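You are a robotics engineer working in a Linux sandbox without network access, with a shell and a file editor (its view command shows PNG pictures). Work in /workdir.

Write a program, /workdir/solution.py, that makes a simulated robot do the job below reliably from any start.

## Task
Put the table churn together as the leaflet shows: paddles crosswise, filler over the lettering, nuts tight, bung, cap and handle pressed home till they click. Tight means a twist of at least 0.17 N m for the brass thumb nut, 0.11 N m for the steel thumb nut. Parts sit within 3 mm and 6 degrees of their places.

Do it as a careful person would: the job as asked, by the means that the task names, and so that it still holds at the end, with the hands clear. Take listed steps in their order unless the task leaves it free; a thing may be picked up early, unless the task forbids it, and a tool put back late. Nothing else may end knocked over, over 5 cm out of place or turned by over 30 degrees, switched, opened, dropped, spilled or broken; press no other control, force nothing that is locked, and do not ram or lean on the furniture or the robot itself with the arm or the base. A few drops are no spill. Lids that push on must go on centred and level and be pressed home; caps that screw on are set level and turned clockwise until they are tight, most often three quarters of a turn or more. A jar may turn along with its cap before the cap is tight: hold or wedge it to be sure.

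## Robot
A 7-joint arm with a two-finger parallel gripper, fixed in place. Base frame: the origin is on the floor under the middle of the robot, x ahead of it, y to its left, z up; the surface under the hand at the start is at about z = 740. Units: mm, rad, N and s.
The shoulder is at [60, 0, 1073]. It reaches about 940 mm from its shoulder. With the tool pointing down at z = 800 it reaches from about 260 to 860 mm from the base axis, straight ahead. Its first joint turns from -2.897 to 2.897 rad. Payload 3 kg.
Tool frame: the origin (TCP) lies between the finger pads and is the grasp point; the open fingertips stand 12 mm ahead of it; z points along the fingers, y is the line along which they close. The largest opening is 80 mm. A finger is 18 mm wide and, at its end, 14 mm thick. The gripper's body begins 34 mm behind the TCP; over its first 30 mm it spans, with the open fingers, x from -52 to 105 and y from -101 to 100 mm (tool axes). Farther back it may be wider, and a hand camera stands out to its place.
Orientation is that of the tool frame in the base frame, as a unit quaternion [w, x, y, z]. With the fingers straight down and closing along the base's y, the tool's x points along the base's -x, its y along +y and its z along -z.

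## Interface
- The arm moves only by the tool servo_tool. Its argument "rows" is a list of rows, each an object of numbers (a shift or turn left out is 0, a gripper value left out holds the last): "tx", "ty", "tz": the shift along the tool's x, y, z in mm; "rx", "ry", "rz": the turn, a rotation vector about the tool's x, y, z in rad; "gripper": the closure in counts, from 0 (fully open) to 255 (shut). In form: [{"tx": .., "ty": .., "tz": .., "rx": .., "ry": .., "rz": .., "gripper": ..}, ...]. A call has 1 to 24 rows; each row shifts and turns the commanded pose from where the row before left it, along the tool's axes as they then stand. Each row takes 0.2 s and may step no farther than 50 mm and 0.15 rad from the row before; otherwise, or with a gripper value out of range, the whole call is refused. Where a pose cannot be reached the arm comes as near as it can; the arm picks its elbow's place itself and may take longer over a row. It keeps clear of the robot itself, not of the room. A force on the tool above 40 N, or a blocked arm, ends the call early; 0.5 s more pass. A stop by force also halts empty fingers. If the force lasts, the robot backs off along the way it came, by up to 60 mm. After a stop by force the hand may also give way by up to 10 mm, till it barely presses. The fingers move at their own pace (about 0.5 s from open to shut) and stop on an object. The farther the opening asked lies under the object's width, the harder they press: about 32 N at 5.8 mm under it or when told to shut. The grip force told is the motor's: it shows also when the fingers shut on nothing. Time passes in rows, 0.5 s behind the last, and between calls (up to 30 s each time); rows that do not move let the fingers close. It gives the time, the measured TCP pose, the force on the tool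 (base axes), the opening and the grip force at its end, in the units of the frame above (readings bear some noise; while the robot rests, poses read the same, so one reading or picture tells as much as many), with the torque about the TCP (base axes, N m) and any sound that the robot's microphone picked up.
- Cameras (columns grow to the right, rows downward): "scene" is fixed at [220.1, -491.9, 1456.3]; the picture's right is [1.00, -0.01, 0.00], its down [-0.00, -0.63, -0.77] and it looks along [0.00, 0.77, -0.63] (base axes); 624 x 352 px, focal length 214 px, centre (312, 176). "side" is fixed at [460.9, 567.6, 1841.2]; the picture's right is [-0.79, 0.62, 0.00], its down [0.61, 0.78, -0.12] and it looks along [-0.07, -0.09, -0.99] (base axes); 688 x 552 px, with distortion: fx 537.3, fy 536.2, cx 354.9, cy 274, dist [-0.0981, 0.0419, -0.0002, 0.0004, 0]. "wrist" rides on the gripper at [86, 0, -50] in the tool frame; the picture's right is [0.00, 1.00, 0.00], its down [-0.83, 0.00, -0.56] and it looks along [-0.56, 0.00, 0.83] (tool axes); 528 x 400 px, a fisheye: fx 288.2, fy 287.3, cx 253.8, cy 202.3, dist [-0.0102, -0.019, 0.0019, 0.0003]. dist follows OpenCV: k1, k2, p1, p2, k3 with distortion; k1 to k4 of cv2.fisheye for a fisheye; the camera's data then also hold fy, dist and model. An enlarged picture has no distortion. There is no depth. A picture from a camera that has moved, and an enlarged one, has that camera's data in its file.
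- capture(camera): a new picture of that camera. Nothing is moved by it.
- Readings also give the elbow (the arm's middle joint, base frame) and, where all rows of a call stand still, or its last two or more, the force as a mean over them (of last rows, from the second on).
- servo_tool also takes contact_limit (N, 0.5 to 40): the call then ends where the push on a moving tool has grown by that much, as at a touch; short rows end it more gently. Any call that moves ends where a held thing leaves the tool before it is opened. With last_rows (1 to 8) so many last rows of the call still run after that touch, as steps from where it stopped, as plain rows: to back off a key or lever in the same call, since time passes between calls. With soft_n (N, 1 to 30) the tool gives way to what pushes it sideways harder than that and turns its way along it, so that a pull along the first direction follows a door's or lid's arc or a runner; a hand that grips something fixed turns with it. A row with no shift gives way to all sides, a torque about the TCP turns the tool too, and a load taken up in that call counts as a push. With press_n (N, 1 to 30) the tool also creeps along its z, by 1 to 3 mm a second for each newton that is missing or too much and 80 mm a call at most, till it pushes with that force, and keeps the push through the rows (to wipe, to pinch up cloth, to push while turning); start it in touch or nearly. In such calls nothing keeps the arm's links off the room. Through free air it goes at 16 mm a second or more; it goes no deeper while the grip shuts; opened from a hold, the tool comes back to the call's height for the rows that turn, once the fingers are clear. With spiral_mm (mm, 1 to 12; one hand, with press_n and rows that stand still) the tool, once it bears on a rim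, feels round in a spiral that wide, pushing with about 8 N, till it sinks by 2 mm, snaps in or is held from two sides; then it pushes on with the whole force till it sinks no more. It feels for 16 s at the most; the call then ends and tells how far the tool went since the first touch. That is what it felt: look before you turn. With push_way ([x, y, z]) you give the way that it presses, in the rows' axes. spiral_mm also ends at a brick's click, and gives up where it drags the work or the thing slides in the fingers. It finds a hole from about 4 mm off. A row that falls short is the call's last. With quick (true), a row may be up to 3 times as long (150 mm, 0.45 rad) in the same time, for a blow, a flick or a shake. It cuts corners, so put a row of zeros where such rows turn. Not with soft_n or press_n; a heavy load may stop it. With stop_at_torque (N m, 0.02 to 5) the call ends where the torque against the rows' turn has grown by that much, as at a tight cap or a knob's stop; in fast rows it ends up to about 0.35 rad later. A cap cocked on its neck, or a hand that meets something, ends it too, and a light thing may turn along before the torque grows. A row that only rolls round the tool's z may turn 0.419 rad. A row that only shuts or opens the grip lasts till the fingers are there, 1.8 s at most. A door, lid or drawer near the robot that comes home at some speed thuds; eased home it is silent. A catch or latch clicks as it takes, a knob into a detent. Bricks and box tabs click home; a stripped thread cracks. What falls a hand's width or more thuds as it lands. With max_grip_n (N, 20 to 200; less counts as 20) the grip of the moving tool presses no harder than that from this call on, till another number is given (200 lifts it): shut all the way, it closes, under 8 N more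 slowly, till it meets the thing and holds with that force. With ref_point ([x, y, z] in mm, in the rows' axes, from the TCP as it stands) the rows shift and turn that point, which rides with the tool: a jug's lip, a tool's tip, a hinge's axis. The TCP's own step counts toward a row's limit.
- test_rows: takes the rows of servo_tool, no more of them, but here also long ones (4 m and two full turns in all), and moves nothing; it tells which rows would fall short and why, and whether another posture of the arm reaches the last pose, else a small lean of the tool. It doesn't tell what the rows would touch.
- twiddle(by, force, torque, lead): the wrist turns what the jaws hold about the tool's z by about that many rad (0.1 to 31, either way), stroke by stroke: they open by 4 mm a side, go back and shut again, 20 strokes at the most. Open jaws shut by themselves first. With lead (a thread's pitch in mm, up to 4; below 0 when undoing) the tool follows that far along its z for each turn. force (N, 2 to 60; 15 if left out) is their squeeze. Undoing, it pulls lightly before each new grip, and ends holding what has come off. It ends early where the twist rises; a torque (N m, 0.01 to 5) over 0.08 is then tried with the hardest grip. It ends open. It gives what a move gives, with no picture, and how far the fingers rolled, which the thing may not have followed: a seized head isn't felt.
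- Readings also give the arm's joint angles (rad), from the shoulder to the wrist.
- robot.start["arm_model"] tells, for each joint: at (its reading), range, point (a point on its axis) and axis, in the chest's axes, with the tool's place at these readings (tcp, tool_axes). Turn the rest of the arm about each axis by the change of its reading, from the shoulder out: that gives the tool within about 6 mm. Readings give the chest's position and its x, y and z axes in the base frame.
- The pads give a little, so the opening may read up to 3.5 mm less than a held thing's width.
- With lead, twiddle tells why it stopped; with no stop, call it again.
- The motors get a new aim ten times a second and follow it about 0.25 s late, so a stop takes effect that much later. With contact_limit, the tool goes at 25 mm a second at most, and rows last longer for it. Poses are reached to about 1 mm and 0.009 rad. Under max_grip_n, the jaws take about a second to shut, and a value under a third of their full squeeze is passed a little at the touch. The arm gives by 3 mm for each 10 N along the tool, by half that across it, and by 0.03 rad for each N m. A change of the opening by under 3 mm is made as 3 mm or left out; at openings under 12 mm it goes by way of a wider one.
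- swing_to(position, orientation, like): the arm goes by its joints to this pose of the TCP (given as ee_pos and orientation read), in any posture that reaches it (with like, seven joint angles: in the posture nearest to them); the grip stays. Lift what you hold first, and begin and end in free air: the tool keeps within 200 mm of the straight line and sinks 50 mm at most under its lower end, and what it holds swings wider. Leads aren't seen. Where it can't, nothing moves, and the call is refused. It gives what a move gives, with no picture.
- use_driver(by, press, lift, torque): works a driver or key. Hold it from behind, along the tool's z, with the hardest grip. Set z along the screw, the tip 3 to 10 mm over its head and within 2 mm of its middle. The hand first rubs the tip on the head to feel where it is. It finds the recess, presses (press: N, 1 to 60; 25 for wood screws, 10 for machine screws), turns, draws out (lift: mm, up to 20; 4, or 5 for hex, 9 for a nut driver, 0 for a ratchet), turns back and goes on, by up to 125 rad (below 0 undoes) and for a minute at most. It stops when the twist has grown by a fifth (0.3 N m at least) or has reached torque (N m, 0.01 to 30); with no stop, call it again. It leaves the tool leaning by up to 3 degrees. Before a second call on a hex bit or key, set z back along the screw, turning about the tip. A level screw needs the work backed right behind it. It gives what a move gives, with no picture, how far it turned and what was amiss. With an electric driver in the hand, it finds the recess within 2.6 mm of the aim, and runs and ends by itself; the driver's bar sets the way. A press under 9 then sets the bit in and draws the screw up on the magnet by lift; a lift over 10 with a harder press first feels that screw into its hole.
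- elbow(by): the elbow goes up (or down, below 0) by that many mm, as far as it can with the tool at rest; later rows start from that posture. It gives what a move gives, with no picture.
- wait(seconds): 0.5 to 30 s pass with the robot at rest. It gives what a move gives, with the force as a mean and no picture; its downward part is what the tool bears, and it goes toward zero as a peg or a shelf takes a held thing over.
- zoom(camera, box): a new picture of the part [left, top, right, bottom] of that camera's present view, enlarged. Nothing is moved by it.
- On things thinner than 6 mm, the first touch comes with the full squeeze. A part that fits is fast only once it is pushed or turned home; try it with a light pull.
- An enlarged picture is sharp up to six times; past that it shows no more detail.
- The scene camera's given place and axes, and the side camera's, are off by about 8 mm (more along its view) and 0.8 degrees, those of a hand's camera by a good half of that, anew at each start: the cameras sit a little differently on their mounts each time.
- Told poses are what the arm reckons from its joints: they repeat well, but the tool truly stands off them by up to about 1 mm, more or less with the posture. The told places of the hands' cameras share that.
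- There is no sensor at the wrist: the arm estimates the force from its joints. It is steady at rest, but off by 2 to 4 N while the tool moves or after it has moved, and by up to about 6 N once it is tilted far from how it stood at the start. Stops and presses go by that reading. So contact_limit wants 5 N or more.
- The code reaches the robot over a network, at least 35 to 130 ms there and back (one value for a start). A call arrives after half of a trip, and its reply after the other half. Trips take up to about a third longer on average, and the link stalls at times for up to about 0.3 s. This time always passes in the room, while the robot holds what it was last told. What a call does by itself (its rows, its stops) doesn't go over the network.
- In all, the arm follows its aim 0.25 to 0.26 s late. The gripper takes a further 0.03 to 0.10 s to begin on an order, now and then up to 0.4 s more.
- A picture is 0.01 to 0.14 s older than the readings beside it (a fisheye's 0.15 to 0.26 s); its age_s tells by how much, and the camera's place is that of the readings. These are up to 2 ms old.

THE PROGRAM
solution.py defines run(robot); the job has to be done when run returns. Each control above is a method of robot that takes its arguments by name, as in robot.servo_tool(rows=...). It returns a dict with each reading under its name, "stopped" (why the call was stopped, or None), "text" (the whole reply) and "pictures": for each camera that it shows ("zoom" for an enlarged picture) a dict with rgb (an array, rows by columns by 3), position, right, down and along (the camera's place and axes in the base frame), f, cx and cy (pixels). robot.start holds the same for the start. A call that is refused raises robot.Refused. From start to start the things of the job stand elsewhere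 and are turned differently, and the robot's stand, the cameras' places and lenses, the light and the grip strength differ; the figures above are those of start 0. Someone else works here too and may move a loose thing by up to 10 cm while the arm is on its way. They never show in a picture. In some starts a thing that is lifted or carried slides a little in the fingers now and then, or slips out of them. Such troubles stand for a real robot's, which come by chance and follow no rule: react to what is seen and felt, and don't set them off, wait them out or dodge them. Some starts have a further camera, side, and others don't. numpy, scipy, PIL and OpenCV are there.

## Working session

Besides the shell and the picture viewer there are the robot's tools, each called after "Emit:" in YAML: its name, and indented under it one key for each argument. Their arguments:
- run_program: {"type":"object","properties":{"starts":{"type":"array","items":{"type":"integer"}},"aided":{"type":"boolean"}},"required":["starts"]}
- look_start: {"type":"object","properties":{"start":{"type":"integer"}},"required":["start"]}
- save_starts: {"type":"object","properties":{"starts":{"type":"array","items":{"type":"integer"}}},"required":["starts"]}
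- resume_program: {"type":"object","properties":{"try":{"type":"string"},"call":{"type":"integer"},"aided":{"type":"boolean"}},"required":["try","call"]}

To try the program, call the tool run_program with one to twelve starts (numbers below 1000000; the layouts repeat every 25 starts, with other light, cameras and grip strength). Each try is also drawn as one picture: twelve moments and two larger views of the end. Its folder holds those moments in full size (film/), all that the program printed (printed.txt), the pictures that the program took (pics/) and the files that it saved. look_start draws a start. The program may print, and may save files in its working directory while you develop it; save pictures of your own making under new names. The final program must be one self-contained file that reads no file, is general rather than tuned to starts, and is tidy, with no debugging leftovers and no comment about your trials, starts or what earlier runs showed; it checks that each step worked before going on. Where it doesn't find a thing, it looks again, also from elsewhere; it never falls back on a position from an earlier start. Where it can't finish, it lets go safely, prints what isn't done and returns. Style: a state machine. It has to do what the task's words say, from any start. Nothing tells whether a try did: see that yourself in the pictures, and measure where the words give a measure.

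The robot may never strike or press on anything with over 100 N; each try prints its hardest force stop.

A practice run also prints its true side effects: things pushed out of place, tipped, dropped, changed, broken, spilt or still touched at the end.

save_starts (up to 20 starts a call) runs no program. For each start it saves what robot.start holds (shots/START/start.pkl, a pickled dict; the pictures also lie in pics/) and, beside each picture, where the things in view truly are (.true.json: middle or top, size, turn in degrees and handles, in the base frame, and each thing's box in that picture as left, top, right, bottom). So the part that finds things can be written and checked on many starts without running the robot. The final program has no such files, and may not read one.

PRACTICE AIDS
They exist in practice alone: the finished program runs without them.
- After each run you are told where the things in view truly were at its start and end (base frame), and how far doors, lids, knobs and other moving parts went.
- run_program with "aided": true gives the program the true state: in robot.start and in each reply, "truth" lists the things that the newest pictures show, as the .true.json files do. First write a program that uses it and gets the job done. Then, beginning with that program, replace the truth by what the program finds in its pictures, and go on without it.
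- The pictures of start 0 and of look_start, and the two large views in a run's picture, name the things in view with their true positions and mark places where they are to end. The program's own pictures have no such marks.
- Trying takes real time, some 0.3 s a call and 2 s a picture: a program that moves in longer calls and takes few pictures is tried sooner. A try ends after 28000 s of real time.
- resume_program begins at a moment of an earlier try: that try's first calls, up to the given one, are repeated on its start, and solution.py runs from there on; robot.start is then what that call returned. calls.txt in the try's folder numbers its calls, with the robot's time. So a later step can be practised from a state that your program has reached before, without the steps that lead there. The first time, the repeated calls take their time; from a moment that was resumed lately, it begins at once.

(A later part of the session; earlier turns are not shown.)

```bash
cd /workdir; cat src/p5_table.py
```

```text
# ---------------------------------------------------------------- what lies on the table

def tints(colours, white):
    """Red over green, green over blue and lightness, as logarithms against the table's colour."""
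    red, green, blue = np.moveaxis(np.log((colours + 8) / (white + 8)), -1, 0)
    return np.stack([red - green, green - blue, green], -1)


def table_white(views):
    pixels = np.vstack([cv2.blur(view.image, (5, 5))[:320:6, ::6].reshape(-1, 3) for view in views])
    return np.median(pixels[pixels[:, 2] > np.percentile(pixels[:, 2], 65)], 0)


def disc(radius):
    return cv2.getStructuringElement(cv2.MORPH_ELLIPSE, (2 * radius + 1,) * 2)


def bare_table(view, white):
    """The mask of the pixels that show the bare table."""
    tint = tints(cv2.GaussianBlur(view.image, (0, 0), 1.0), white)
    slope = np.hypot(*np.gradient(tint[..., 2]))
    marked = (np.hypot(tint[..., 0], tint[..., 1]) > 0.15) | (tint[..., 2] < -0.9) | (slope > 0.035)
    height, width = marked.shape
    coarse = np.stack(np.meshgrid(np.arange(2, width, 4), np.arange(2, height, 4)), -1)
    open_view = view.shows(view.on_level(coarse, TABLE).reshape(-1, 3), margin=0).reshape(coarse.shape[:2])
    open_view = cv2.resize(cv2.erode(np.uint8(open_view), disc(3)), (width, height), interpolation=cv2.INTER_NEAREST)
    plain = open_view & (1 - cv2.morphologyEx(np.uint8(marked), cv2.MORPH_CLOSE, disc(3)))
    _, labels, stats, _ = cv2.connectedComponentsWithStats(plain, connectivity=4)
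    return np.uint8(plain & (stats[labels, cv2.CC_STAT_AREA] > 7000))


class TableMap:
    """A grid over the table: what no view showed bare is covered, till a known thing explains it."""
    CELL, HALF = 2.0, 1100.0

    def __init__(self, views, white):
        bare = np.zeros((int(2 * self.HALF / self.CELL),) * 2, np.uint8)
        for view in views:
            corners = np.float32([(0, 0), (1, 0), (1, 1), (0, 1)]) * np.float32(view.image.shape[1::-1])
            warp = cv2.getPerspectiveTransform(corners, np.float32(self.cells(view.on_level(corners, TABLE + 9))))
            bare |= cv2.warpPerspective(bare_table(view, white), warp, bare.shape, flags=cv2.INTER_NEAREST)
        _, labels = cv2.connectedComponents(bare, connectivity=4)
        self.covered = np.uint8(labels != np.bincount(labels[bare > 0], minlength=2).argmax())

    def cells(self, points):
        return (points[..., :2] - SHOULDER[:2] + self.HALF) / self.CELL

    def cover(self, points, grid=None):
        """Whether the table is covered at each of the points."""
        cells = np.clip(np.round(self.cells(points)).astype(int), 0, len(self.covered) - 1)
        return (self.covered if grid is None else grid)[cells[..., 1], cells[..., 0]] > 0

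    def patches(self):
        """The points of each covered patch in reach that is small enough to be a part, largest first."""
        covered = cv2.morphologyEx(self.covered, cv2.MORPH_OPEN, disc(1))
        _, labels, stats, _ = cv2.connectedComponentsWithStats(covered, connectivity=4)
        areas, patches = stats[:, cv2.CC_STAT_AREA] * self.CELL ** 2, []
        for label in np.argsort(-areas):
            if 70 < areas[label] < 45000:
                flat = np.argwhere(labels == label)[:, ::-1] * self.CELL - self.HALF + SHOULDER[:2]
                patches.append(np.c_[flat, np.full(len(flat), TABLE)])
        return [patch for patch in patches if 250 < distance_out(patch.mean(0)) < 960]

    def explain(self, thing):
        hull = cv2.convexHull(np.round(self.cells(thing.cloud)).astype(np.int32))
        cv2.fillConvexPoly(self.covered, hull, 0)
        cv2.polylines(self.covered, [hull], True, 0, 7)

    def scenery(self):
        """Points over whatever else stands on the table, taken to rise steeply from its front edge."""
        distances = spaced(300, 1080, 7)
        points = np.array([place_at(a, distances[:, None]) for a in spaced(-np.pi, np.pi, 0.018)])
        covered = self.cover(points, cv2.morphologyEx(self.covered, cv2.MORPH_OPEN, disc(5)))
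        depth = distances - np.maximum.accumulate(np.where(covered, -np.inf, distances), axis=1)
        top = points[covered & (depth < 280)] + np.minimum(10 + 1.4 * depth[covered & (depth < 280)], 270)[:, None] * Z
        return np.vstack([top, points[covered & (depth < 10)] + 5 * Z])


def footprint(thing):
    """The table's cells under a thing."""
    cells = np.unique(np.round(thing.cloud[:, :2] / TableMap.CELL), axis=0)
    return np.c_[cells * TableMap.CELL, np.full(len(cells), TABLE)]


def tint_match(view, kind, frame, white):
    """From 0 to 1: how well the colour at that pose suits the kind."""
    points = apply(frame, kind.shape.patch)
    points = points[view.shows(points)]
    if len(points) < 6:
        return 0.0
    tint = tints(np.median(view.colours(view.project(points)[None])[0], 0), white)
    return np.exp(-0.5 * np.linalg.norm((tint - kind.tint) / (0.25, 0.3, 0.9)) ** 2)


def lettering(view, frame, others):
    """The share of blue on the crock's wall at its -y side, or None if the view doesn't face that."""
    ways = np.array([heading(a - QUARTER) for a in spaced(-0.55, 0.55, 0.015)])
    points = apply(frame, np.vstack([63.2 * ways + z * Z for z in spaced(18, 62, 1)]))
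    shown = view.shows(points, [(CROCK.shape, frame), *others])
    if shown.mean() < 0.5 or unit(view.camera[:3, 3] - points.mean(0)) @ frame[:3, 1] > -0.25:
        return None
    colours = view.colours(view.project(points[shown])[None])[0]
    return np.mean(tints(colours, np.median(colours, 0))[:, :2].sum(1) < -0.3)


def on_table(kind, frame):
    """The pose raised or lowered till the part touches the table."""
    return shifted(frame, (TABLE - apply(frame, kind.shape.cloud)[:, 2].min()) * Z)


def resting_poses(kind, place, pitch, roll):
    """The part in that attitude, turned all ways, with its middle over the place."""
    frame = turn(Y, pitch) @ turn(Z, roll)
    frame = on_table(kind, shifted(frame, -apply(frame, kind.shape.middle)))
    count = max(24, round(np.ptp(kind.shape.cloud, axis=0).max() / 2))
    return [standing(place * (1, 1, 0), a) @ frame for a in (kind.turns(count) if pitch in (0, np.pi) else around(count))]


def freedom(kind, frame):
    """How far a fit may shift and turn a part that rests on the table."""
    if abs(frame[2, 2]) < 0.99:
        return FREE, FREE, 1.0, 0.05, 0.05, 0.3
    return FREE, FREE, 0.5, FIXED, FIXED, 1.0 if kind.symmetry else FIXED


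def locate_part(views, kind, starts, reach, spread, others):
    """Like locate, and then tells the part's pose from those that look nearly the same."""
    best = locate(views, kind.shape, starts, reach, spread, others)
    rivals = [fit(views, kind.shape, best[0] @ turn(Z, angle), spread, others) for angle in kind.likeness]
    return max([best, *rivals], key=lambda item: item[1])


def recognise(view, kind, patch, white, others, fallen):
    """The best pose of that kind within the patch, and how well edges and colour bear it out."""
    reach = 7 + np.sqrt(max(len(patch) * TableMap.CELL ** 2 - 1.5 * kind.area, 0.003 * kind.area))
    attitudes = [(0, 0), *kind.falls] if fallen or kind is HANDLE else [(0, 0)]
    starts = [resting_poses(kind, patch.mean(0), *attitude) for attitude in attitudes[kind is SPINDLE:]]
    frame, agreed = max((locate_part([view], kind, poses, reach, freedom(kind, poses[0]), others) for poses in starts),
                        key=lambda item: item[1], default=(None, 0.0))
    return frame, agreed and agreed * (0.6 + 0.4 * tint_match(view, kind, frame, white))
```

```bash
cd /workdir; cat -n src/p6_job.py | sed -n 1,300p
```

```text
     1	# ---------------------------------------------------------------- the job
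     2	
     3	class State(Enum):
     4	    SURVEY = auto()
     5	    STUDY_CROCK = auto()
     6	    NEXT_STEP = auto()
     7	    FIND = auto()
     8	    RESTAGE = auto()
     9	    PICK = auto()
    10	    MOUNT = auto()
    11	    SECURE = auto()
    12	    CHECK = auto()
    13	    RECOVER = auto()
    14	    FINISH = auto()
    15	    END = auto()
    16	
    17	
    18	PLAY = 9.0      # how much wider than a part the fingers open
    19	HOVER = 45.0
    20	
    21	
    22	def backed_off(tool, distance):
    23	    return shifted(tool, -distance * tool[:3, 2])
    24	
    25	
    26	def clear_of_table(tool):
    27	    """The grasp backed off till the hand is clear of the table, or None if that loses the part."""
    28	    back = max(3, (2.6 - height_over_table(tool, OPEN)) / -tool[2, 2])
    29	    return backed_off(tool, back) if back < 11 else None
    30	
    31	
    32	def righted(kind, frame, closing):
    33	    """The poses nearer to upright that a turn about the fingers' closing axis gives, with their costs."""
    34	    def raised(way, short=0.0):
    35	        angle = np.arctan2(np.cross(way, Z) @ closing, way[2])
    36	        return pose(axes=rotation((angle - np.sign(angle) * min(short, abs(angle))) * closing)) @ frame
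    37	
    38	    axis = frame[:3, 2]
    39	    if kind is SPINDLE:
    40	        return []
    41	    if abs(axis @ closing) > 0.7:
    42	        return [(raised(side * frame[:3, 0]), 0) for side in (-1, 1)]
    43	    if axis[2] < -0.6:
    44	        return [(raised(side * np.cross(closing, axis), short), 200 * short) for side in (-1, 1) for short in (0, 0.2)]
    45	    return [(raised(axis, short), 200 * short) for short in (0, 0.15)]
    46	
    47	
    48	def settled(kind, frame):
    49	    """The pose that a part takes when it is let go on the table."""
    50	    return standing((*frame[:2, 3], TABLE), yaw_of(frame)) if tilt_of(frame) < 0.5 else on_table(kind, frame)
    51	
    52	
    53	def box_round(point, half):
    54	    return point + half * np.array([(a, b, c) for a in (-1, 1) for b in (-1, 1) for c in (-1, 1)])
    55	
    56	
    57	def outline(shape, frame, margin):
    58	    points = apply(frame, shape.cloud)
    59	    return np.vstack([points + sign * margin * way for way in (X, Y) for sign in (-1, 1)])
    60	
    61	
    62	@dataclass
    63	class Grasp:
    64	    tool: np.ndarray
    65	    width: float
    66	    cost: float
    67	
    68	
    69	class Job:
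    70	    def __init__(self, robot):
    71	        self.arm = Arm(robot)
    72	        self.things = []
    73	        self.scenery = np.zeros((0, 3))
    74	        self.table = self.white = self.pads = None
    75	        self.index = 0          # of the step in hand
    76	        self.part = None        # the thing that this step mounts
    77	        self.held = None        # its pose in the tool frame while it is gripped
    78	        self.grasp = None
    79	        self.attempts = self.surveys = 0
    80	        self.calibrated = False
    81	
    82	    def run(self, state=State.SURVEY):
    83	        while state is not State.END:
    84	            try:
    85	                state = getattr(self, state.name.lower())()
    86	            except Trouble as trouble:
    87	                print(f'{self.step.name}: {trouble}')
    88	                state = State.RECOVER
    89	
    90	    # ------------------------------------------------------------ what is known
    91	
    92	    @property
    93	    def step(self):
    94	        return STEPS[min(self.index, len(STEPS) - 1)]
    95	
    96	    def on_churn(self, kind):
    97	        return next((t for t in self.things if t.mounted and t.kind is kind), None)
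    98	
    99	    def cloud(self, *without):
   100	        without = (*without, None if self.held is None else self.part)
   101	        return np.vstack([self.scenery, *[t.cloud for t in self.things if t not in without]])
   102	
   103	    def in_the_way(self, thing):
   104	        """The other things near enough to hide some of this one."""
   105	        return [(t.kind.shape, self.arm.tool @ self.held if t is self.part and self.held is not None else t.frame)
   106	                for t in self.things if t is not thing and (t is self.part or np.linalg.norm(t.place - thing.place) < 250)]
   107	
   108	    # ------------------------------------------------------------ choosing poses
   109	
   110	    def load(self):
   111	        return None if self.held is None else apply(self.held, self.part.kind.shape.cloud)
   112	
   113	    def go(self, goal):
   114	        self.arm.travel(goal, self.cloud(), self.load())
   115	
   116	    @staticmethod
   117	    def awkwardness(tool):
   118	        return 4 * abs(to_polar(tool)[3] - 0.4) + 0.4 * max(0, stretch(tool) - 670) + 30 * tilt_of(tool @ DOWN) ** 2
   119	
   120	    def ranked(self, tools, width, cloud, rise=HOVER, least=2.5):
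   121	        """The grasps that the hand can reach and leave backward without touching anything, best first."""
   122	        grasps = []
   123	        cloud = cloud[np.linalg.norm(cloud - tools[0][:3, 3], axis=1) < 480] if tools else cloud
   124	        for tool in tools:
   125	            if in_reach(tool) and in_reach(backed_off(tool, rise)):
   126	                room = min(clearance(backed_off(tool, back), width + PLAY, cloud) for back in spaced(0, rise, 25))
   127	                if room >= least:
   128	                    grasps.append(Grasp(tool, width, self.awkwardness(tool) + 3 * max(0, 12 - room)))
   129	        return sorted(grasps, key=lambda grasp: grasp.cost)
   130	
   131	    def seats(self):
   132	        """The poses in which the step's part may sit on the churn."""
   133	        step = self.step
   134	        base = self.on_churn(step.base).frame
   135	        seat = standing(apply(base, step.seat), yaw_of(base))
   136	        if step.kind is PADDLE and self.on_churn(PADDLE):
   137	            along = yaw_of(self.on_churn(PADDLE).frame) + QUARTER
   138	            return [spun(seat, QUARTER * round((along - yaw_of(base)) / QUARTER) + a) for a in around(2)]
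   139	        return [spun(seat, a) for a in around({PADDLE: 4, PINION: 4, LID: 1}.get(step.kind, 24))]
   140	
   141	    def mounting_poses(self, held):
   142	        step = self.step
   143	        depth = max(step.seat[2], step.entry - step.kind.grip[1] - 29) if step.finish is Finish.SLIDE else step.seat[2]
   144	        tools = [shifted(seat, (depth - step.seat[2]) * Z) @ inverse(held) for seat in self.seats()]
   145	        around_it = [t for t in self.things if t.kind is SPINDLE and step.base is SPINDLE]
   146	        return self.ranked(tools, step.kind.width, self.cloud(self.part, *around_it), step.entry - depth + 10, 1.0)
   147	
   148	    def direct_grasp(self, frame):
   149	        """The best grasp of the part in that pose that also serves to mount it, if there is one."""
   150	        kind, grasps = self.part.kind, []
   151	        if tilt_of(frame) < 0.15:
   152	            tools = [frame @ pose((x, 0, kind.grip[1])) @ turn(Z, a) @ DOWN
   153	                     for x in {kind.grip[0], -kind.grip[0]} for a in around(kind.grip_turns)]
   154	            grasps = self.ranked(tools, kind.width, self.cloud(self.part))
   155	        elif kind is SPINDLE:
   156	            grasps = [grasp for grasp in self.leaning_grasps(frame) if grasp.tool[:3, 2] @ frame[:3, 2] < -0.6]
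   157	        return next((grasp for grasp in grasps if self.mounting_poses(inverse(grasp.tool) @ frame)), None)
   158	
   159	    def leaning_grasps(self, frame):
   160	        """The free grasps of the part in that pose, with the fingers closing level."""
   161	        grasps, body = [], apply(frame, self.part.kind.shape.cloud)
   162	        for pinch in self.part.kind.pinches:
   163	            centre = apply(frame, pinch.point)
   164	            across = np.cross(Z, frame[:3, 2]) if pinch.axis is None else frame[:3, :3] @ pinch.axis
   165	            if abs(across[2]) > 0.72:
   166	                continue
   167	            play = spaced(-pinch.play, pinch.play, 0.25) if tilt_of(frame) < 0.15 else [0]
   168	            yaws = [np.arctan2(across[1], across[0]) + side * QUARTER + a for side in (-1, 1) for a in play]
   169	            yaws = around(24) if np.linalg.norm(across) < 0.2 else yaws
   170	            tools = [clear_of_table(pointing_down(centre, yaw, lean)) for yaw in yaws for lean in spaced(-0.9, 0.9, 0.1)]
   171	            cloud = np.vstack([self.cloud(self.part), body[np.linalg.norm(body - centre, axis=1) > 25]])
   172	            grasps += self.ranked([tool for tool in tools if tool is not None], pinch.width, cloud, 25)
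   173	        return sorted(grasps, key=lambda grasp: grasp.cost)
   174	
   175	    def free_spots(self):
   176	        """Places in easy reach where the part may be set down, the roomiest first."""
   177	        shape = self.part.kind.shape
   178	        reach = np.linalg.norm(shape.cloud - shape.middle, axis=1).max() + 12
   179	        cloud, ring = self.cloud(self.part)[:, :2], np.array([heading(a) for a in around(16)])
   180	        spots = [place_at(a, r) for a in spaced(-1.3, 2.1, 0.08) for r in spaced(440, 720, 40)]
   181	        spots = [spot for spot in spots if not self.table.cover(spot + (reach + 50) * ring).any()]
   182	        rooms = np.array([np.linalg.norm(cloud - spot[:2], axis=1).min() - reach for spot in spots])
   183	        costs = [abs(distance_out(spot) - 590) + 0.3 * np.linalg.norm(spot - self.part.place) for spot in spots]
   184	        return [spots[i] for i in np.argsort(costs - 4 * np.minimum(rooms, 80)) if rooms[i] > 0]
   185	
   186	    def set_downs(self, frame, spots, right_it):
   187	        """Grasps of the part in that pose, each with a pose on the table to which it brings the part."""
   188	        kind, cloud, options = self.part.kind, self.cloud(self.part), []
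   189	        for grasp in self.leaning_grasps(frame):
   190	            for tipped, cost in righted(kind, frame, grasp.tool[:3, 1]) if right_it else [(frame, 0)]:
   191	                tipped = on_table(kind, tipped)
   192	                tool = tipped @ inverse(frame) @ grasp.tool
   193	                if height_over_table(tool, OPEN) > -1 and tilt_of(tool @ DOWN) < 1.0:
   194	                    options.append((cost + grasp.cost + 30 * tilt_of(tool @ DOWN) ** 2, grasp, tipped))
   195	        for _, grasp, tipped in sorted(options, key=lambda option: option[0])[:4]:
   196	            held = inverse(grasp.tool) @ frame
   197	            for spot in spots:
   198	                centred = shifted(tipped, -apply(tipped, kind.shape.middle) * (1, 1, 0))
   199	                tools = [standing((*spot[:2], 3), a) @ centred @ inverse(held) for a in around(12)]
   200	                for end in self.ranked(tools, grasp.width, cloud, 25)[:4]:
   201	                    yield grasp, shifted(end.tool @ held, -3 * Z)
   202	
   203	    def plan_restaging(self):
   204	        """A grasp and a new pose on the table: nearer to upright, or else one from which that can be had."""
   205	        kind, frame, spots = self.part.kind, self.part.frame, self.free_spots()[:10]
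   206	        for grasp, end in self.set_downs(frame, spots, True):
   207	            if tilt_of(end) > 0.5 or self.direct_grasp(settled(kind, end)):
   208	                return grasp, end
   209	        for grasp, end in islice(self.set_downs(frame, spots, False), 16):
   210	            if self.direct_grasp(end) or next(self.set_downs(end, spots[:3], True), None):
   211	                return grasp, end
   212	        raise Trouble('there is no way to take the part')
   213	
   214	    def look_at(self, points, distance, yaw, slant, others=()):
   215	        """A picture of the points from the free place nearest to that yaw and slant."""
   216	        arm, cloud, centre = self.arm, self.cloud(), (points.min(0) + points.max(0)) / 2
   217	        wishes = sorted(((abs(wrapped(a)) + 2 * abs(s - slant), yaw + a, s) for a in around(24) for s in (0.1, 0.35, 0.6, 0.9)))
   218	        for _, *angles in wishes:
   219	            tool = arm.viewpoint(centre, distance, *angles)
   220	            eye = (tool @ arm.mount)[:3, 3]
   221	            if (in_reach(tool, EASY_STRETCH) and clearance(tool, arm.opening, cloud) > 20 and not any(
   222	                    shape.hides(apply(inverse(frame), centre[None]), apply(inverse(frame), eye), 8)[0] for shape, frame in others)):
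   223	                self.go(tool)
   224	                return arm.look(points)
   225	        raise Trouble('there is no place to look from')
   226	
   227	    # ------------------------------------------------------------ taking stock
   228	
   229	    def sweep(self, shift):
   230	        """Wide pictures from straight above: a near ring all round, then a far ring over the table."""
   231	        arm, views = self.arm, []
   232	
   233	        def ring(distance, angles):
   234	            for angle in sorted(angles, reverse=bool(bearing(arm.tool[:3, 3]) > np.mean(angles))):
   235	                tool = arm.viewpoint(place_at(angle, distance), 400, angle + QUARTER, 0.05)
   236	                if not views:
   237	                    self.go(shifted(arm.tool, max(0, tool[2, 3] - arm.tool[2, 3]) * Z))
   238	                    arm.swing(tool)
   239	                self.go(tool)
   240	                views.append(arm.look())
   241	
   242	        arm.grip(OPEN)
   243	        ring(570, np.linspace(-0.9, 1.8, 6) + shift)
   244	        self.white = table_white(views)
   245	        table = TableMap(views, self.white)
   246	        ring(760, [a for a in spaced(-1.2, 2.0, 0.4) + shift if table.cover(box_round(place_at(a, 650), 60)).mean() < 0.6])
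   247	        return views
   248	
   249	    def missing(self):
   250	        kinds = [CROCK, HOLDER] + [step.kind for step in STEPS]
   251	        for thing in self.things:
   252	            kinds.remove(thing.kind)
   253	        return kinds
   254	
   255	    def identify(self, patches):
   256	        """Looks closely at each patch and shares the missing kinds out among them."""
   257	        kinds, known = self.missing(), [(t.kind.shape, t.frame) for t in self.things]
   258	        frames, scores = {}, np.zeros((len(patches), len(kinds)))
   259	        for row, patch in enumerate(patches):
   260	            area, centre = len(patch) * TableMap.CELL ** 2, patch.mean(0)
   261	            fitting = [kind for kind in dict.fromkeys(kinds) if 0.55 * kind.area - 200 < area < 4 * kind.area + 1500 * self.surveys ** 2]
   262	            if fitting:
   263	                size = 12 + np.abs(patch - centre).max()
   264	                points = box_round(centre + 0.4 * size * Z, np.array([1, 1, 0.5]) * size)
   265	                view = self.look_at(points, 380, bearing(centre) + 0.8, 0.35, known)
   266	            for kind in fitting:
   267	                frames[row, kind], scores[row, [k is kind for k in kinds]] = recognise(
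   268	                    view, kind, patch, self.white, known, self.surveys > 1)
   269	        for row, column in zip(*linear_sum_assignment(scores ** 2, maximize=True)):
   270	            if scores[row, column] > 0.36:
   271	                self.things.append(Thing(kinds[column], frames[row, kinds[column]], kinds[column] is CROCK))
   272	                self.table.explain(self.things[-1])
   273	
   274	    def follow_churn(self):
   275	        """Finds the churn again, wherever within a hand's width it now stands."""
   276	        crock = self.on_churn(CROCK)
   277	        view = self.look_at(box_round(crock.place + RIM * Z, np.array([190, 190, 10])), 380, bearing(crock.place) + 0.8, 0.1)
   278	        if not (self.measure_churn([view]) or self.measure_churn([view], 120, 0.9)):
   279	            raise Trouble('the churn is not found')
   280	
   281	    # ------------------------------------------------------------ measuring
   282	
   283	    def measure_loose(self, thing, views, reach=7.0):
   284	        """Fits a thing that lies near where it was last seen."""
   285	        kind, others = thing.kind, self.in_the_way(thing)
   286	        if kind is SPINDLE and tilt_of(thing.frame) < 0.5:
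   287	            return self.measure_spindle(thing, views, reach)
   288	        spread, middle = freedom(kind, thing.frame), standing(apply(thing.frame, kind.shape.middle), 0)
   289	        starts = [middle @ turn(Z, a) @ inverse(middle) @ thing.frame for a in (spaced(-0.16, 0.16, 0.04) if spread[5] > FIXED else [0])]
   290	        frame, agreed = locate_part(views, kind, starts, reach, spread, others)
   291	        if agreed >= SURE:
   292	            thing.frame = frame
   293	        return agreed >= SURE
   294	
   295	    def measure_spindle(self, spindle, views, reach):
   296	        """Fits the spindle, which leans and turns about its foot in holder or bearing."""
   297	        foot = pose(apply(spindle.frame, (0, 0, 12)))
   298	        upright = standing(spindle.place, yaw_of(spindle.frame))
   299	        shape, others = SPINDLE.shape, self.in_the_way(spindle)
   300	        leans = spaced(-0.07, 0.07, 0.012) if not self.on_churn(LID) else spaced(-0.024, 0.024, 0.012)
```

```bash
cd /workdir; cat -n src/p6_job.py | sed -n 300,560p
```

```text
   300	        leans = spaced(-0.07, 0.07, 0.012) if not self.on_churn(LID) else spaced(-0.024, 0.024, 0.012)
   301	        starts = [foot @ pose(axes=rotation((a, b, 0))) @ inverse(foot) @ spun(upright, c)
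   302	                  for a in leans for b in leans for c in SPINDLE.turns(24)]
   303	        frame, agreed = locate(views, shape, starts, 1.0, (1, 1, 0.5, 0.05, 0.05, 1.0), others, count=5, pivot=foot)
   304	        if agreed >= SURE:
   305	            spindle.frame = frame
   306	        return agreed >= SURE
   307	
   308	    def measure_wheel(self, views):
   309	        """Fits the wheel, which turns on its post."""
   310	        wheel = self.on_churn(WHEEL)
   311	        starts = [spun(wheel.frame, a) for a in around(60)]
   312	        frame, agreed = locate_part(views, WHEEL, starts, 1.0, (0.6, 0.6, 0.6, 0.01, 0.01, 1.0), self.in_the_way(wheel))
   313	        if agreed >= SURE:
   314	            wheel.frame = frame
   315	        return agreed >= SURE
   316	
   317	    def measure_held(self):
   318	        """Fits the part between the fingers."""
   319	        kind, tool = self.part.kind, self.arm.tool
   320	        view = self.arm.look(outline(kind.shape, tool @ self.held, 5))
   321	        tool = view.tool
   322	        prior = tool @ self.held
   323	        starts = [tool @ turn(Y, a) @ self.held for a in (0, -0.06, 0.06, -0.14, 0.14)]
   324	        spin = 0.1 if kind.symmetry else FIXED
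   325	        frame, agreed = locate([view], kind.shape, starts, 3.0, (0.6, 0.6, 1.0, 0.015, 0.05, spin), (),
   326	                               (tool[:3, 1], tool[:3, 2]), pivot=tool, prior=prior)
   327	        if agreed >= SURE:
   328	            self.held = inverse(tool) @ frame
   329	        return agreed >= SURE
   330	
   331	    def measure_churn(self, views, reach=6.0, swing=0.08):
   332	        """Fits the churn by its lid or crock and moves all that is mounted along with it."""
   333	        body = self.on_churn(LID) or self.on_churn(CROCK)
   334	        starts = [spun(body.frame, a) for a in spaced(-swing, swing, 0.04)]
   335	        frame, agreed = locate(views, body.kind.shape, starts, reach, (FREE, FREE, 1.0, 0.002, 0.002, 1.0), self.in_the_way(body))
   336	        if agreed < SURE:
   337	            return False
   338	        change = frame @ inverse(body.frame)
   339	        for thing in self.things:
   340	            if thing.mounted:
   341	                thing.frame = change @ thing.frame
   342	        return True
   343	
   344	    # ------------------------------------------------------------ states
   345	
   346	    def survey(self):
   347	        """Maps the table and finds each thing that is not known or no longer where it was."""
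   348	        views = self.sweep(0.13 * (self.surveys % 3))
   349	        self.surveys += 1
   350	        if not self.calibrated:
   351	            self.pads = pad_view(views)
   352	            calibrate_on_pads(self.pads)
   353	        self.table = TableMap(views, self.white)
   354	        if self.on_churn(CROCK):
   355	            self.follow_churn()
   356	        gone = [t for t in self.things if not t.mounted and self.table.cover(t.cloud).mean() < 0.6]
   357	        self.things = [t for t in self.things if t not in gone]
   358	        for thing in self.things:
   359	            self.table.explain(thing)
   360	        patches = self.table.patches()
   361	        patches += [footprint(t) for t in gone if not self.table.cover(t.cloud).any()]
   362	        for large in (True, False):
   363	            self.identify(sorted([p for p in patches if (len(p) > 1000) == large], key=lambda p: bearing(p[0]), reverse=large))
   364	        self.scenery = self.table.scenery()
   365	        if SPINDLE in self.missing() and HOLDER not in self.missing():
   366	            self.things.append(Thing(SPINDLE, shifted(next(t for t in self.things if t.kind is HOLDER).frame, 4.3 * Z)))
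   367	        if self.missing():
   368	            raise Trouble(f'not found: {", ".join(kind.name for kind in self.missing())}')
   369	        return State.FIND if self.calibrated else State.STUDY_CROCK
   370	
   371	    def study_crock(self):
   372	        """Calibrates the camera on the fingers and the crock, and finds the side with the lettering."""
   373	        arm, crock = self.arm, self.on_churn(CROCK)
   374	        near = yaw_of(crock.frame) + QUARTER
   375	        near += np.pi * (abs(wrapped(near - bearing(crock.place))) > QUARTER)
   376	        points = outline(CROCK.shape, crock.frame, 8)
   377	        views = [self.look_at(points, 255, near + a, slant) for a, slant in ((0, 0.9), (1.9, 0.6), (-1.9, 0.1))]
   378	        starts = [spun(crock.frame, a) for a in np.linspace(-0.1, 0.1, 5)]
   379	        frame, _ = locate(views[-1:], CROCK.shape, starts, 14, others=self.in_the_way(crock))
   380	        crock.frame, agreed = calibrate(views, self.pads, CROCK.shape, frame)
   381	        if agreed < SURE:
   382	            raise Trouble('the crock is not where it was seen')
   383	        sides = [crock.frame, spun(crock.frame, np.pi)]
   384	        blue = [max([share for view in views if (share := lettering(view, side, self.in_the_way(crock))) is not None],
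   385	                    default=None) for side in sides]
   386	        print('   calib', round(agreed, 2), arm.mount[:3, 3].round(2), departure(arm.mount, arm.told_mount, arm.told_mount)[3:].round(4), crock.place.round(1), blue)
   387	        if blue == [None, None]:
   388	            raise Trouble("the crock's sides are not seen")
   389	        crock.frame = sides[np.argmax([0.03 if share is None else share for share in blue])]
   390	        self.calibrated = True
   391	        return State.NEXT_STEP
   392	
   393	    def next_step(self):
   394	        if self.index == len(STEPS):
   395	            return State.FINISH
   396	        self.attempts = 0
   397	        return State.FIND
   398	
   399	    def find(self):
   400	        loose = [t for t in self.things if t.kind is self.step.kind and not t.mounted]
   401	        self.part = min(loose, key=lambda t: distance_out(t.place))
   402	        self.grasp = self.direct_grasp(self.part.frame)
   403	        return State.RESTAGE if self.grasp is None else State.PICK
   404	
   405	    def take(self):
   406	        """Looks at the part from over the grasp, grips it and lifts it."""
   407	        part, arm, (tool, width) = self.part, self.arm, (self.grasp.tool, self.grasp.width)
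   408	        relative = inverse(part.frame) @ tool
   409	        arm.grip(width + PLAY)
   410	        self.go(shifted(backed_off(tool, 25), (HOVER - 25) * Z))
   411	        if not self.measure_loose(part, [arm.look(outline(part.kind.shape, part.frame, 10))]):
   412	            raise Trouble('the part is not where it was seen')
   413	        tool = part.frame @ relative
   414	        if part.kind is not SPINDLE:
   415	            tool[2, 3] = self.grasp.tool[2, 3]
   416	        arm.move(backed_off(tool, 25), rest=1)
   417	        arm.move(tool, speed=8)
   418	        held = inverse(arm.tool) @ part.frame
   419	        arm.grip(0)
   420	        if not -4 < arm.opening - width < 1.5:
   421	            raise Trouble(f'the fingers closed to {arm.opening} mm')
   422	        self.held = held
   423	        arm.move(shifted(arm.tool, 30 * (part.frame[:3, 2] if part.kind is SPINDLE else Z)), speed=8, rest=1)
   424	
   425	    def restage(self):
   426	        """Sets the part down again, nearer to upright or in easier reach."""
   427	        arm, part = self.arm, self.part
   428	        self.grasp, end = self.plan_restaging()
   429	        self.take()
   430	        self.go(shifted(end @ inverse(self.held), 30 * Z))
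   431	        if not self.measure_held():
   432	            raise Trouble('the part is not seen between the fingers')
   433	        if part.kind.symmetry == 0:
   434	            end = end @ turn(Z, yaw_of(inverse(end) @ arm.tool @ self.held))
   435	        tool = end @ inverse(self.held)
   436	        arm.move(shifted(tool, max(8, 5 - height_over_table(tool, arm.opening)) * Z), speed=10)
   437	        arm.feel(shifted(tool, -6 * Z), 5)
   438	        arm.move(shifted(arm.tool, 1.2 * Z), rest=2)
   439	        self.let_go()
   440	        part.frame = settled(part.kind, part.frame)
   441	        arm.move(backed_off(arm.tool, 25), speed=8, rest=0)
   442	        arm.move(shifted(arm.tool, 30 * Z), rest=0)
   443	        return State.FIND
   444	
   445	    def pick(self):
   446	        self.take()
   447	        return State.MOUNT
   448	
   449	    def sight(self, tool):
   450	        """Measures the held part and its seat from both sides of the pose from which it will go on."""
   451	        step, arm, views = self.step, self.arm, []
   452	        base = self.on_churn(step.base)
   453	        peg = apply(base.frame, (*step.seat[:2], step.entry))
   454	        body = self.on_churn(LID) or self.on_churn(CROCK)
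   455	        height = peg[2] + 18 - (tool @ self.held)[2, 3]
   456	        if step.kind is SPINDLE:
   457	            height += 95
   458	        stands = [shifted(tool, height * Z + side * (75 if step.kind is LID else 30) * tool[:3, 1]) for side in (-1, 1)]
   459	        stands.sort(key=lambda stand: gap(stand, arm.tool)[0])
   460	        for stand in stands:
   461	            while clearance(stand, arm.opening, self.cloud(), self.load()) < 13:
   462	                stand = shifted(stand, 5 * Z)
   463	            self.go(drawn_in(stand, FULL_STRETCH))
   464	            if views and not self.measure_held():
   465	                raise Trouble('the part is not seen between the fingers')
   466	            top = apply(body.frame, (0, 0, RIM if body.kind is CROCK else BAR_TOP))
   467	            views.append(arm.look(np.vstack([box_round(peg, 22), box_round(top, (50, 50, 5))])))
   468	        if not self.measure_churn(views):
   469	            raise Trouble('the churn is not where it was seen')
   470	        if SPINDLE in (step.base, ) or step.kind is LID:
   471	            if not self.measure_spindle(self.on_churn(SPINDLE), views, 3):
   472	                raise Trouble('the spindle is not seen')
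   473	        if step.base is WHEEL and not self.measure_wheel(views):
   474	            raise Trouble('the wheel is not seen')
   475	        return views
   476	
   477	    def way_in(self, views):
   478	        """The part's poses from just over its peg or hole to where the fingers leave it."""
   479	        step, now = self.step, self.arm.tool @ self.held
   480	        seat = min(self.seats(), key=lambda frame: gap(frame, now)[1])
   481	        if not step.kind.symmetry or step.kind in (SPINDLE, WHEEL):
   482	            seat = standing(seat[:3, 3], yaw_of(now))
   483	        if step.kind is BRASS_NUT:
   484	            lid, rise = self.on_churn(LID), (step.entry - step.seat[2]) * Z
   485	            stud, _ = fit(views, STUD, shifted(seat, rise), (0.6, 0.6, FIXED, FIXED, FIXED, FIXED), [(LID.shape, lid.frame)])
   486	            seat = shifted(stud, -rise)
   487	        if SPINDLE is not step.base and step.kind is not LID:
   488	            return [shifted(seat, (step.entry - step.seat[2] + 3) * Z), seat]
   489	        spindle, crock = self.on_churn(SPINDLE).frame, self.on_churn(CROCK).frame
   490	        on_axis = [standing(apply(spindle, z * Z), yaw_of(seat)) for z in (SPINDLE_LENGTH + 3, 131)]
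   491	        if step.finish is Finish.PRESS:
   492	            return [on_axis[0], seat]
   493	        if step.finish is Finish.SLIDE:
   494	            seat = standing(apply(crock, (FOOT + step.entry - step.kind.grip[1] - 29) * Z), yaw_of(seat))
   495	        return [*on_axis, shifted(seat, (on_axis[1][2, 3] - seat[2, 3] - 2) * Z), seat]
   496	
   497	    def mount(self):
   498	        step, arm = self.step, self.arm
   499	        tools = self.mounting_poses(self.held)
   500	        if not tools:
   501	            raise Trouble('the seat is out of reach')
   502	        first, *rest = [frame @ inverse(self.held) for frame in self.way_in(self.sight(tools[0].tool))]
   503	        arm.move(shifted(first, max(arm.tool[2, 3] - first[2, 3], 10) * Z), rest=1)
   504	        arm.move(shifted(first, 6 * Z), speed=12)
   505	        arm.move(first, speed=4)
   506	        if step.finish is not Finish.SLIDE:
   507	            rest[-1] = shifted(rest[-1], -5 * Z)
   508	        for goal in rest:
   509	            if arm.feel(goal):
   510	                break
   511	        return State.SECURE
   512	
   513	    def let_go(self):
   514	        self.part.frame = self.arm.tool @ self.held
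   515	        self.held = None
   516	        self.arm.grip(self.grasp.width + PLAY)
   517	
   518	    def secure(self):
   519	        step, arm, part = self.step, self.arm, self.part
   520	        if step.finish is Finish.SCREW:
   521	            self.screw()
   522	        else:
   523	            if step.finish is Finish.PRESS:
   524	                self.press()
   525	            if step.finish is not Finish.SLIDE:
   526	                arm.move(shifted(arm.tool, 2 * Z), rest=0)
   527	            self.let_go()
   528	        seat = min(self.seats(), key=lambda frame: gap(frame, part.frame)[1])
   529	        part.frame, part.mounted = standing(seat[:3, 3], yaw_of(part.frame)), True
   530	        arm.move(shifted(arm.tool, 60 * Z), speed=12)
   531	        return State.CHECK
   532	
   533	    def check(self):
   534	        self.index += 1
   535	        return State.NEXT_STEP
   536	
   537	    def recover(self):
   538	        """Gets the hand clear, then tries again with the part in hand or looks for it anew."""
   539	        arm = self.arm
   540	        self.attempts += 1
   541	        if self.attempts > 7:
   542	            return State.FINISH
   543	        arm.call('wait', seconds=1.5)
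   544	        holding = self.held is not None and abs(arm.opening - self.grasp.width) < 5
   545	        if not holding:
   546	            self.held = None
   547	            arm.grip(max(arm.opening, self.grasp.width if self.grasp else 0) + PLAY)
   548	        arm.move(drawn_in(shifted(arm.tool, np.clip(TABLE + 240 - arm.tool[2, 3], 0, 90) * Z), FULL_STRETCH), speed=10, rest=0)
   549	        if holding:
   550	            return State.MOUNT
   551	        if self.part in self.things and not self.part.mounted:
   552	            self.things.remove(self.part)
   553	        return State.SURVEY
   554	
   555	    def finish(self):
   556	        return State.END
   557	
   558	
   559	def run(robot):
   560	    Job(robot).run()
```

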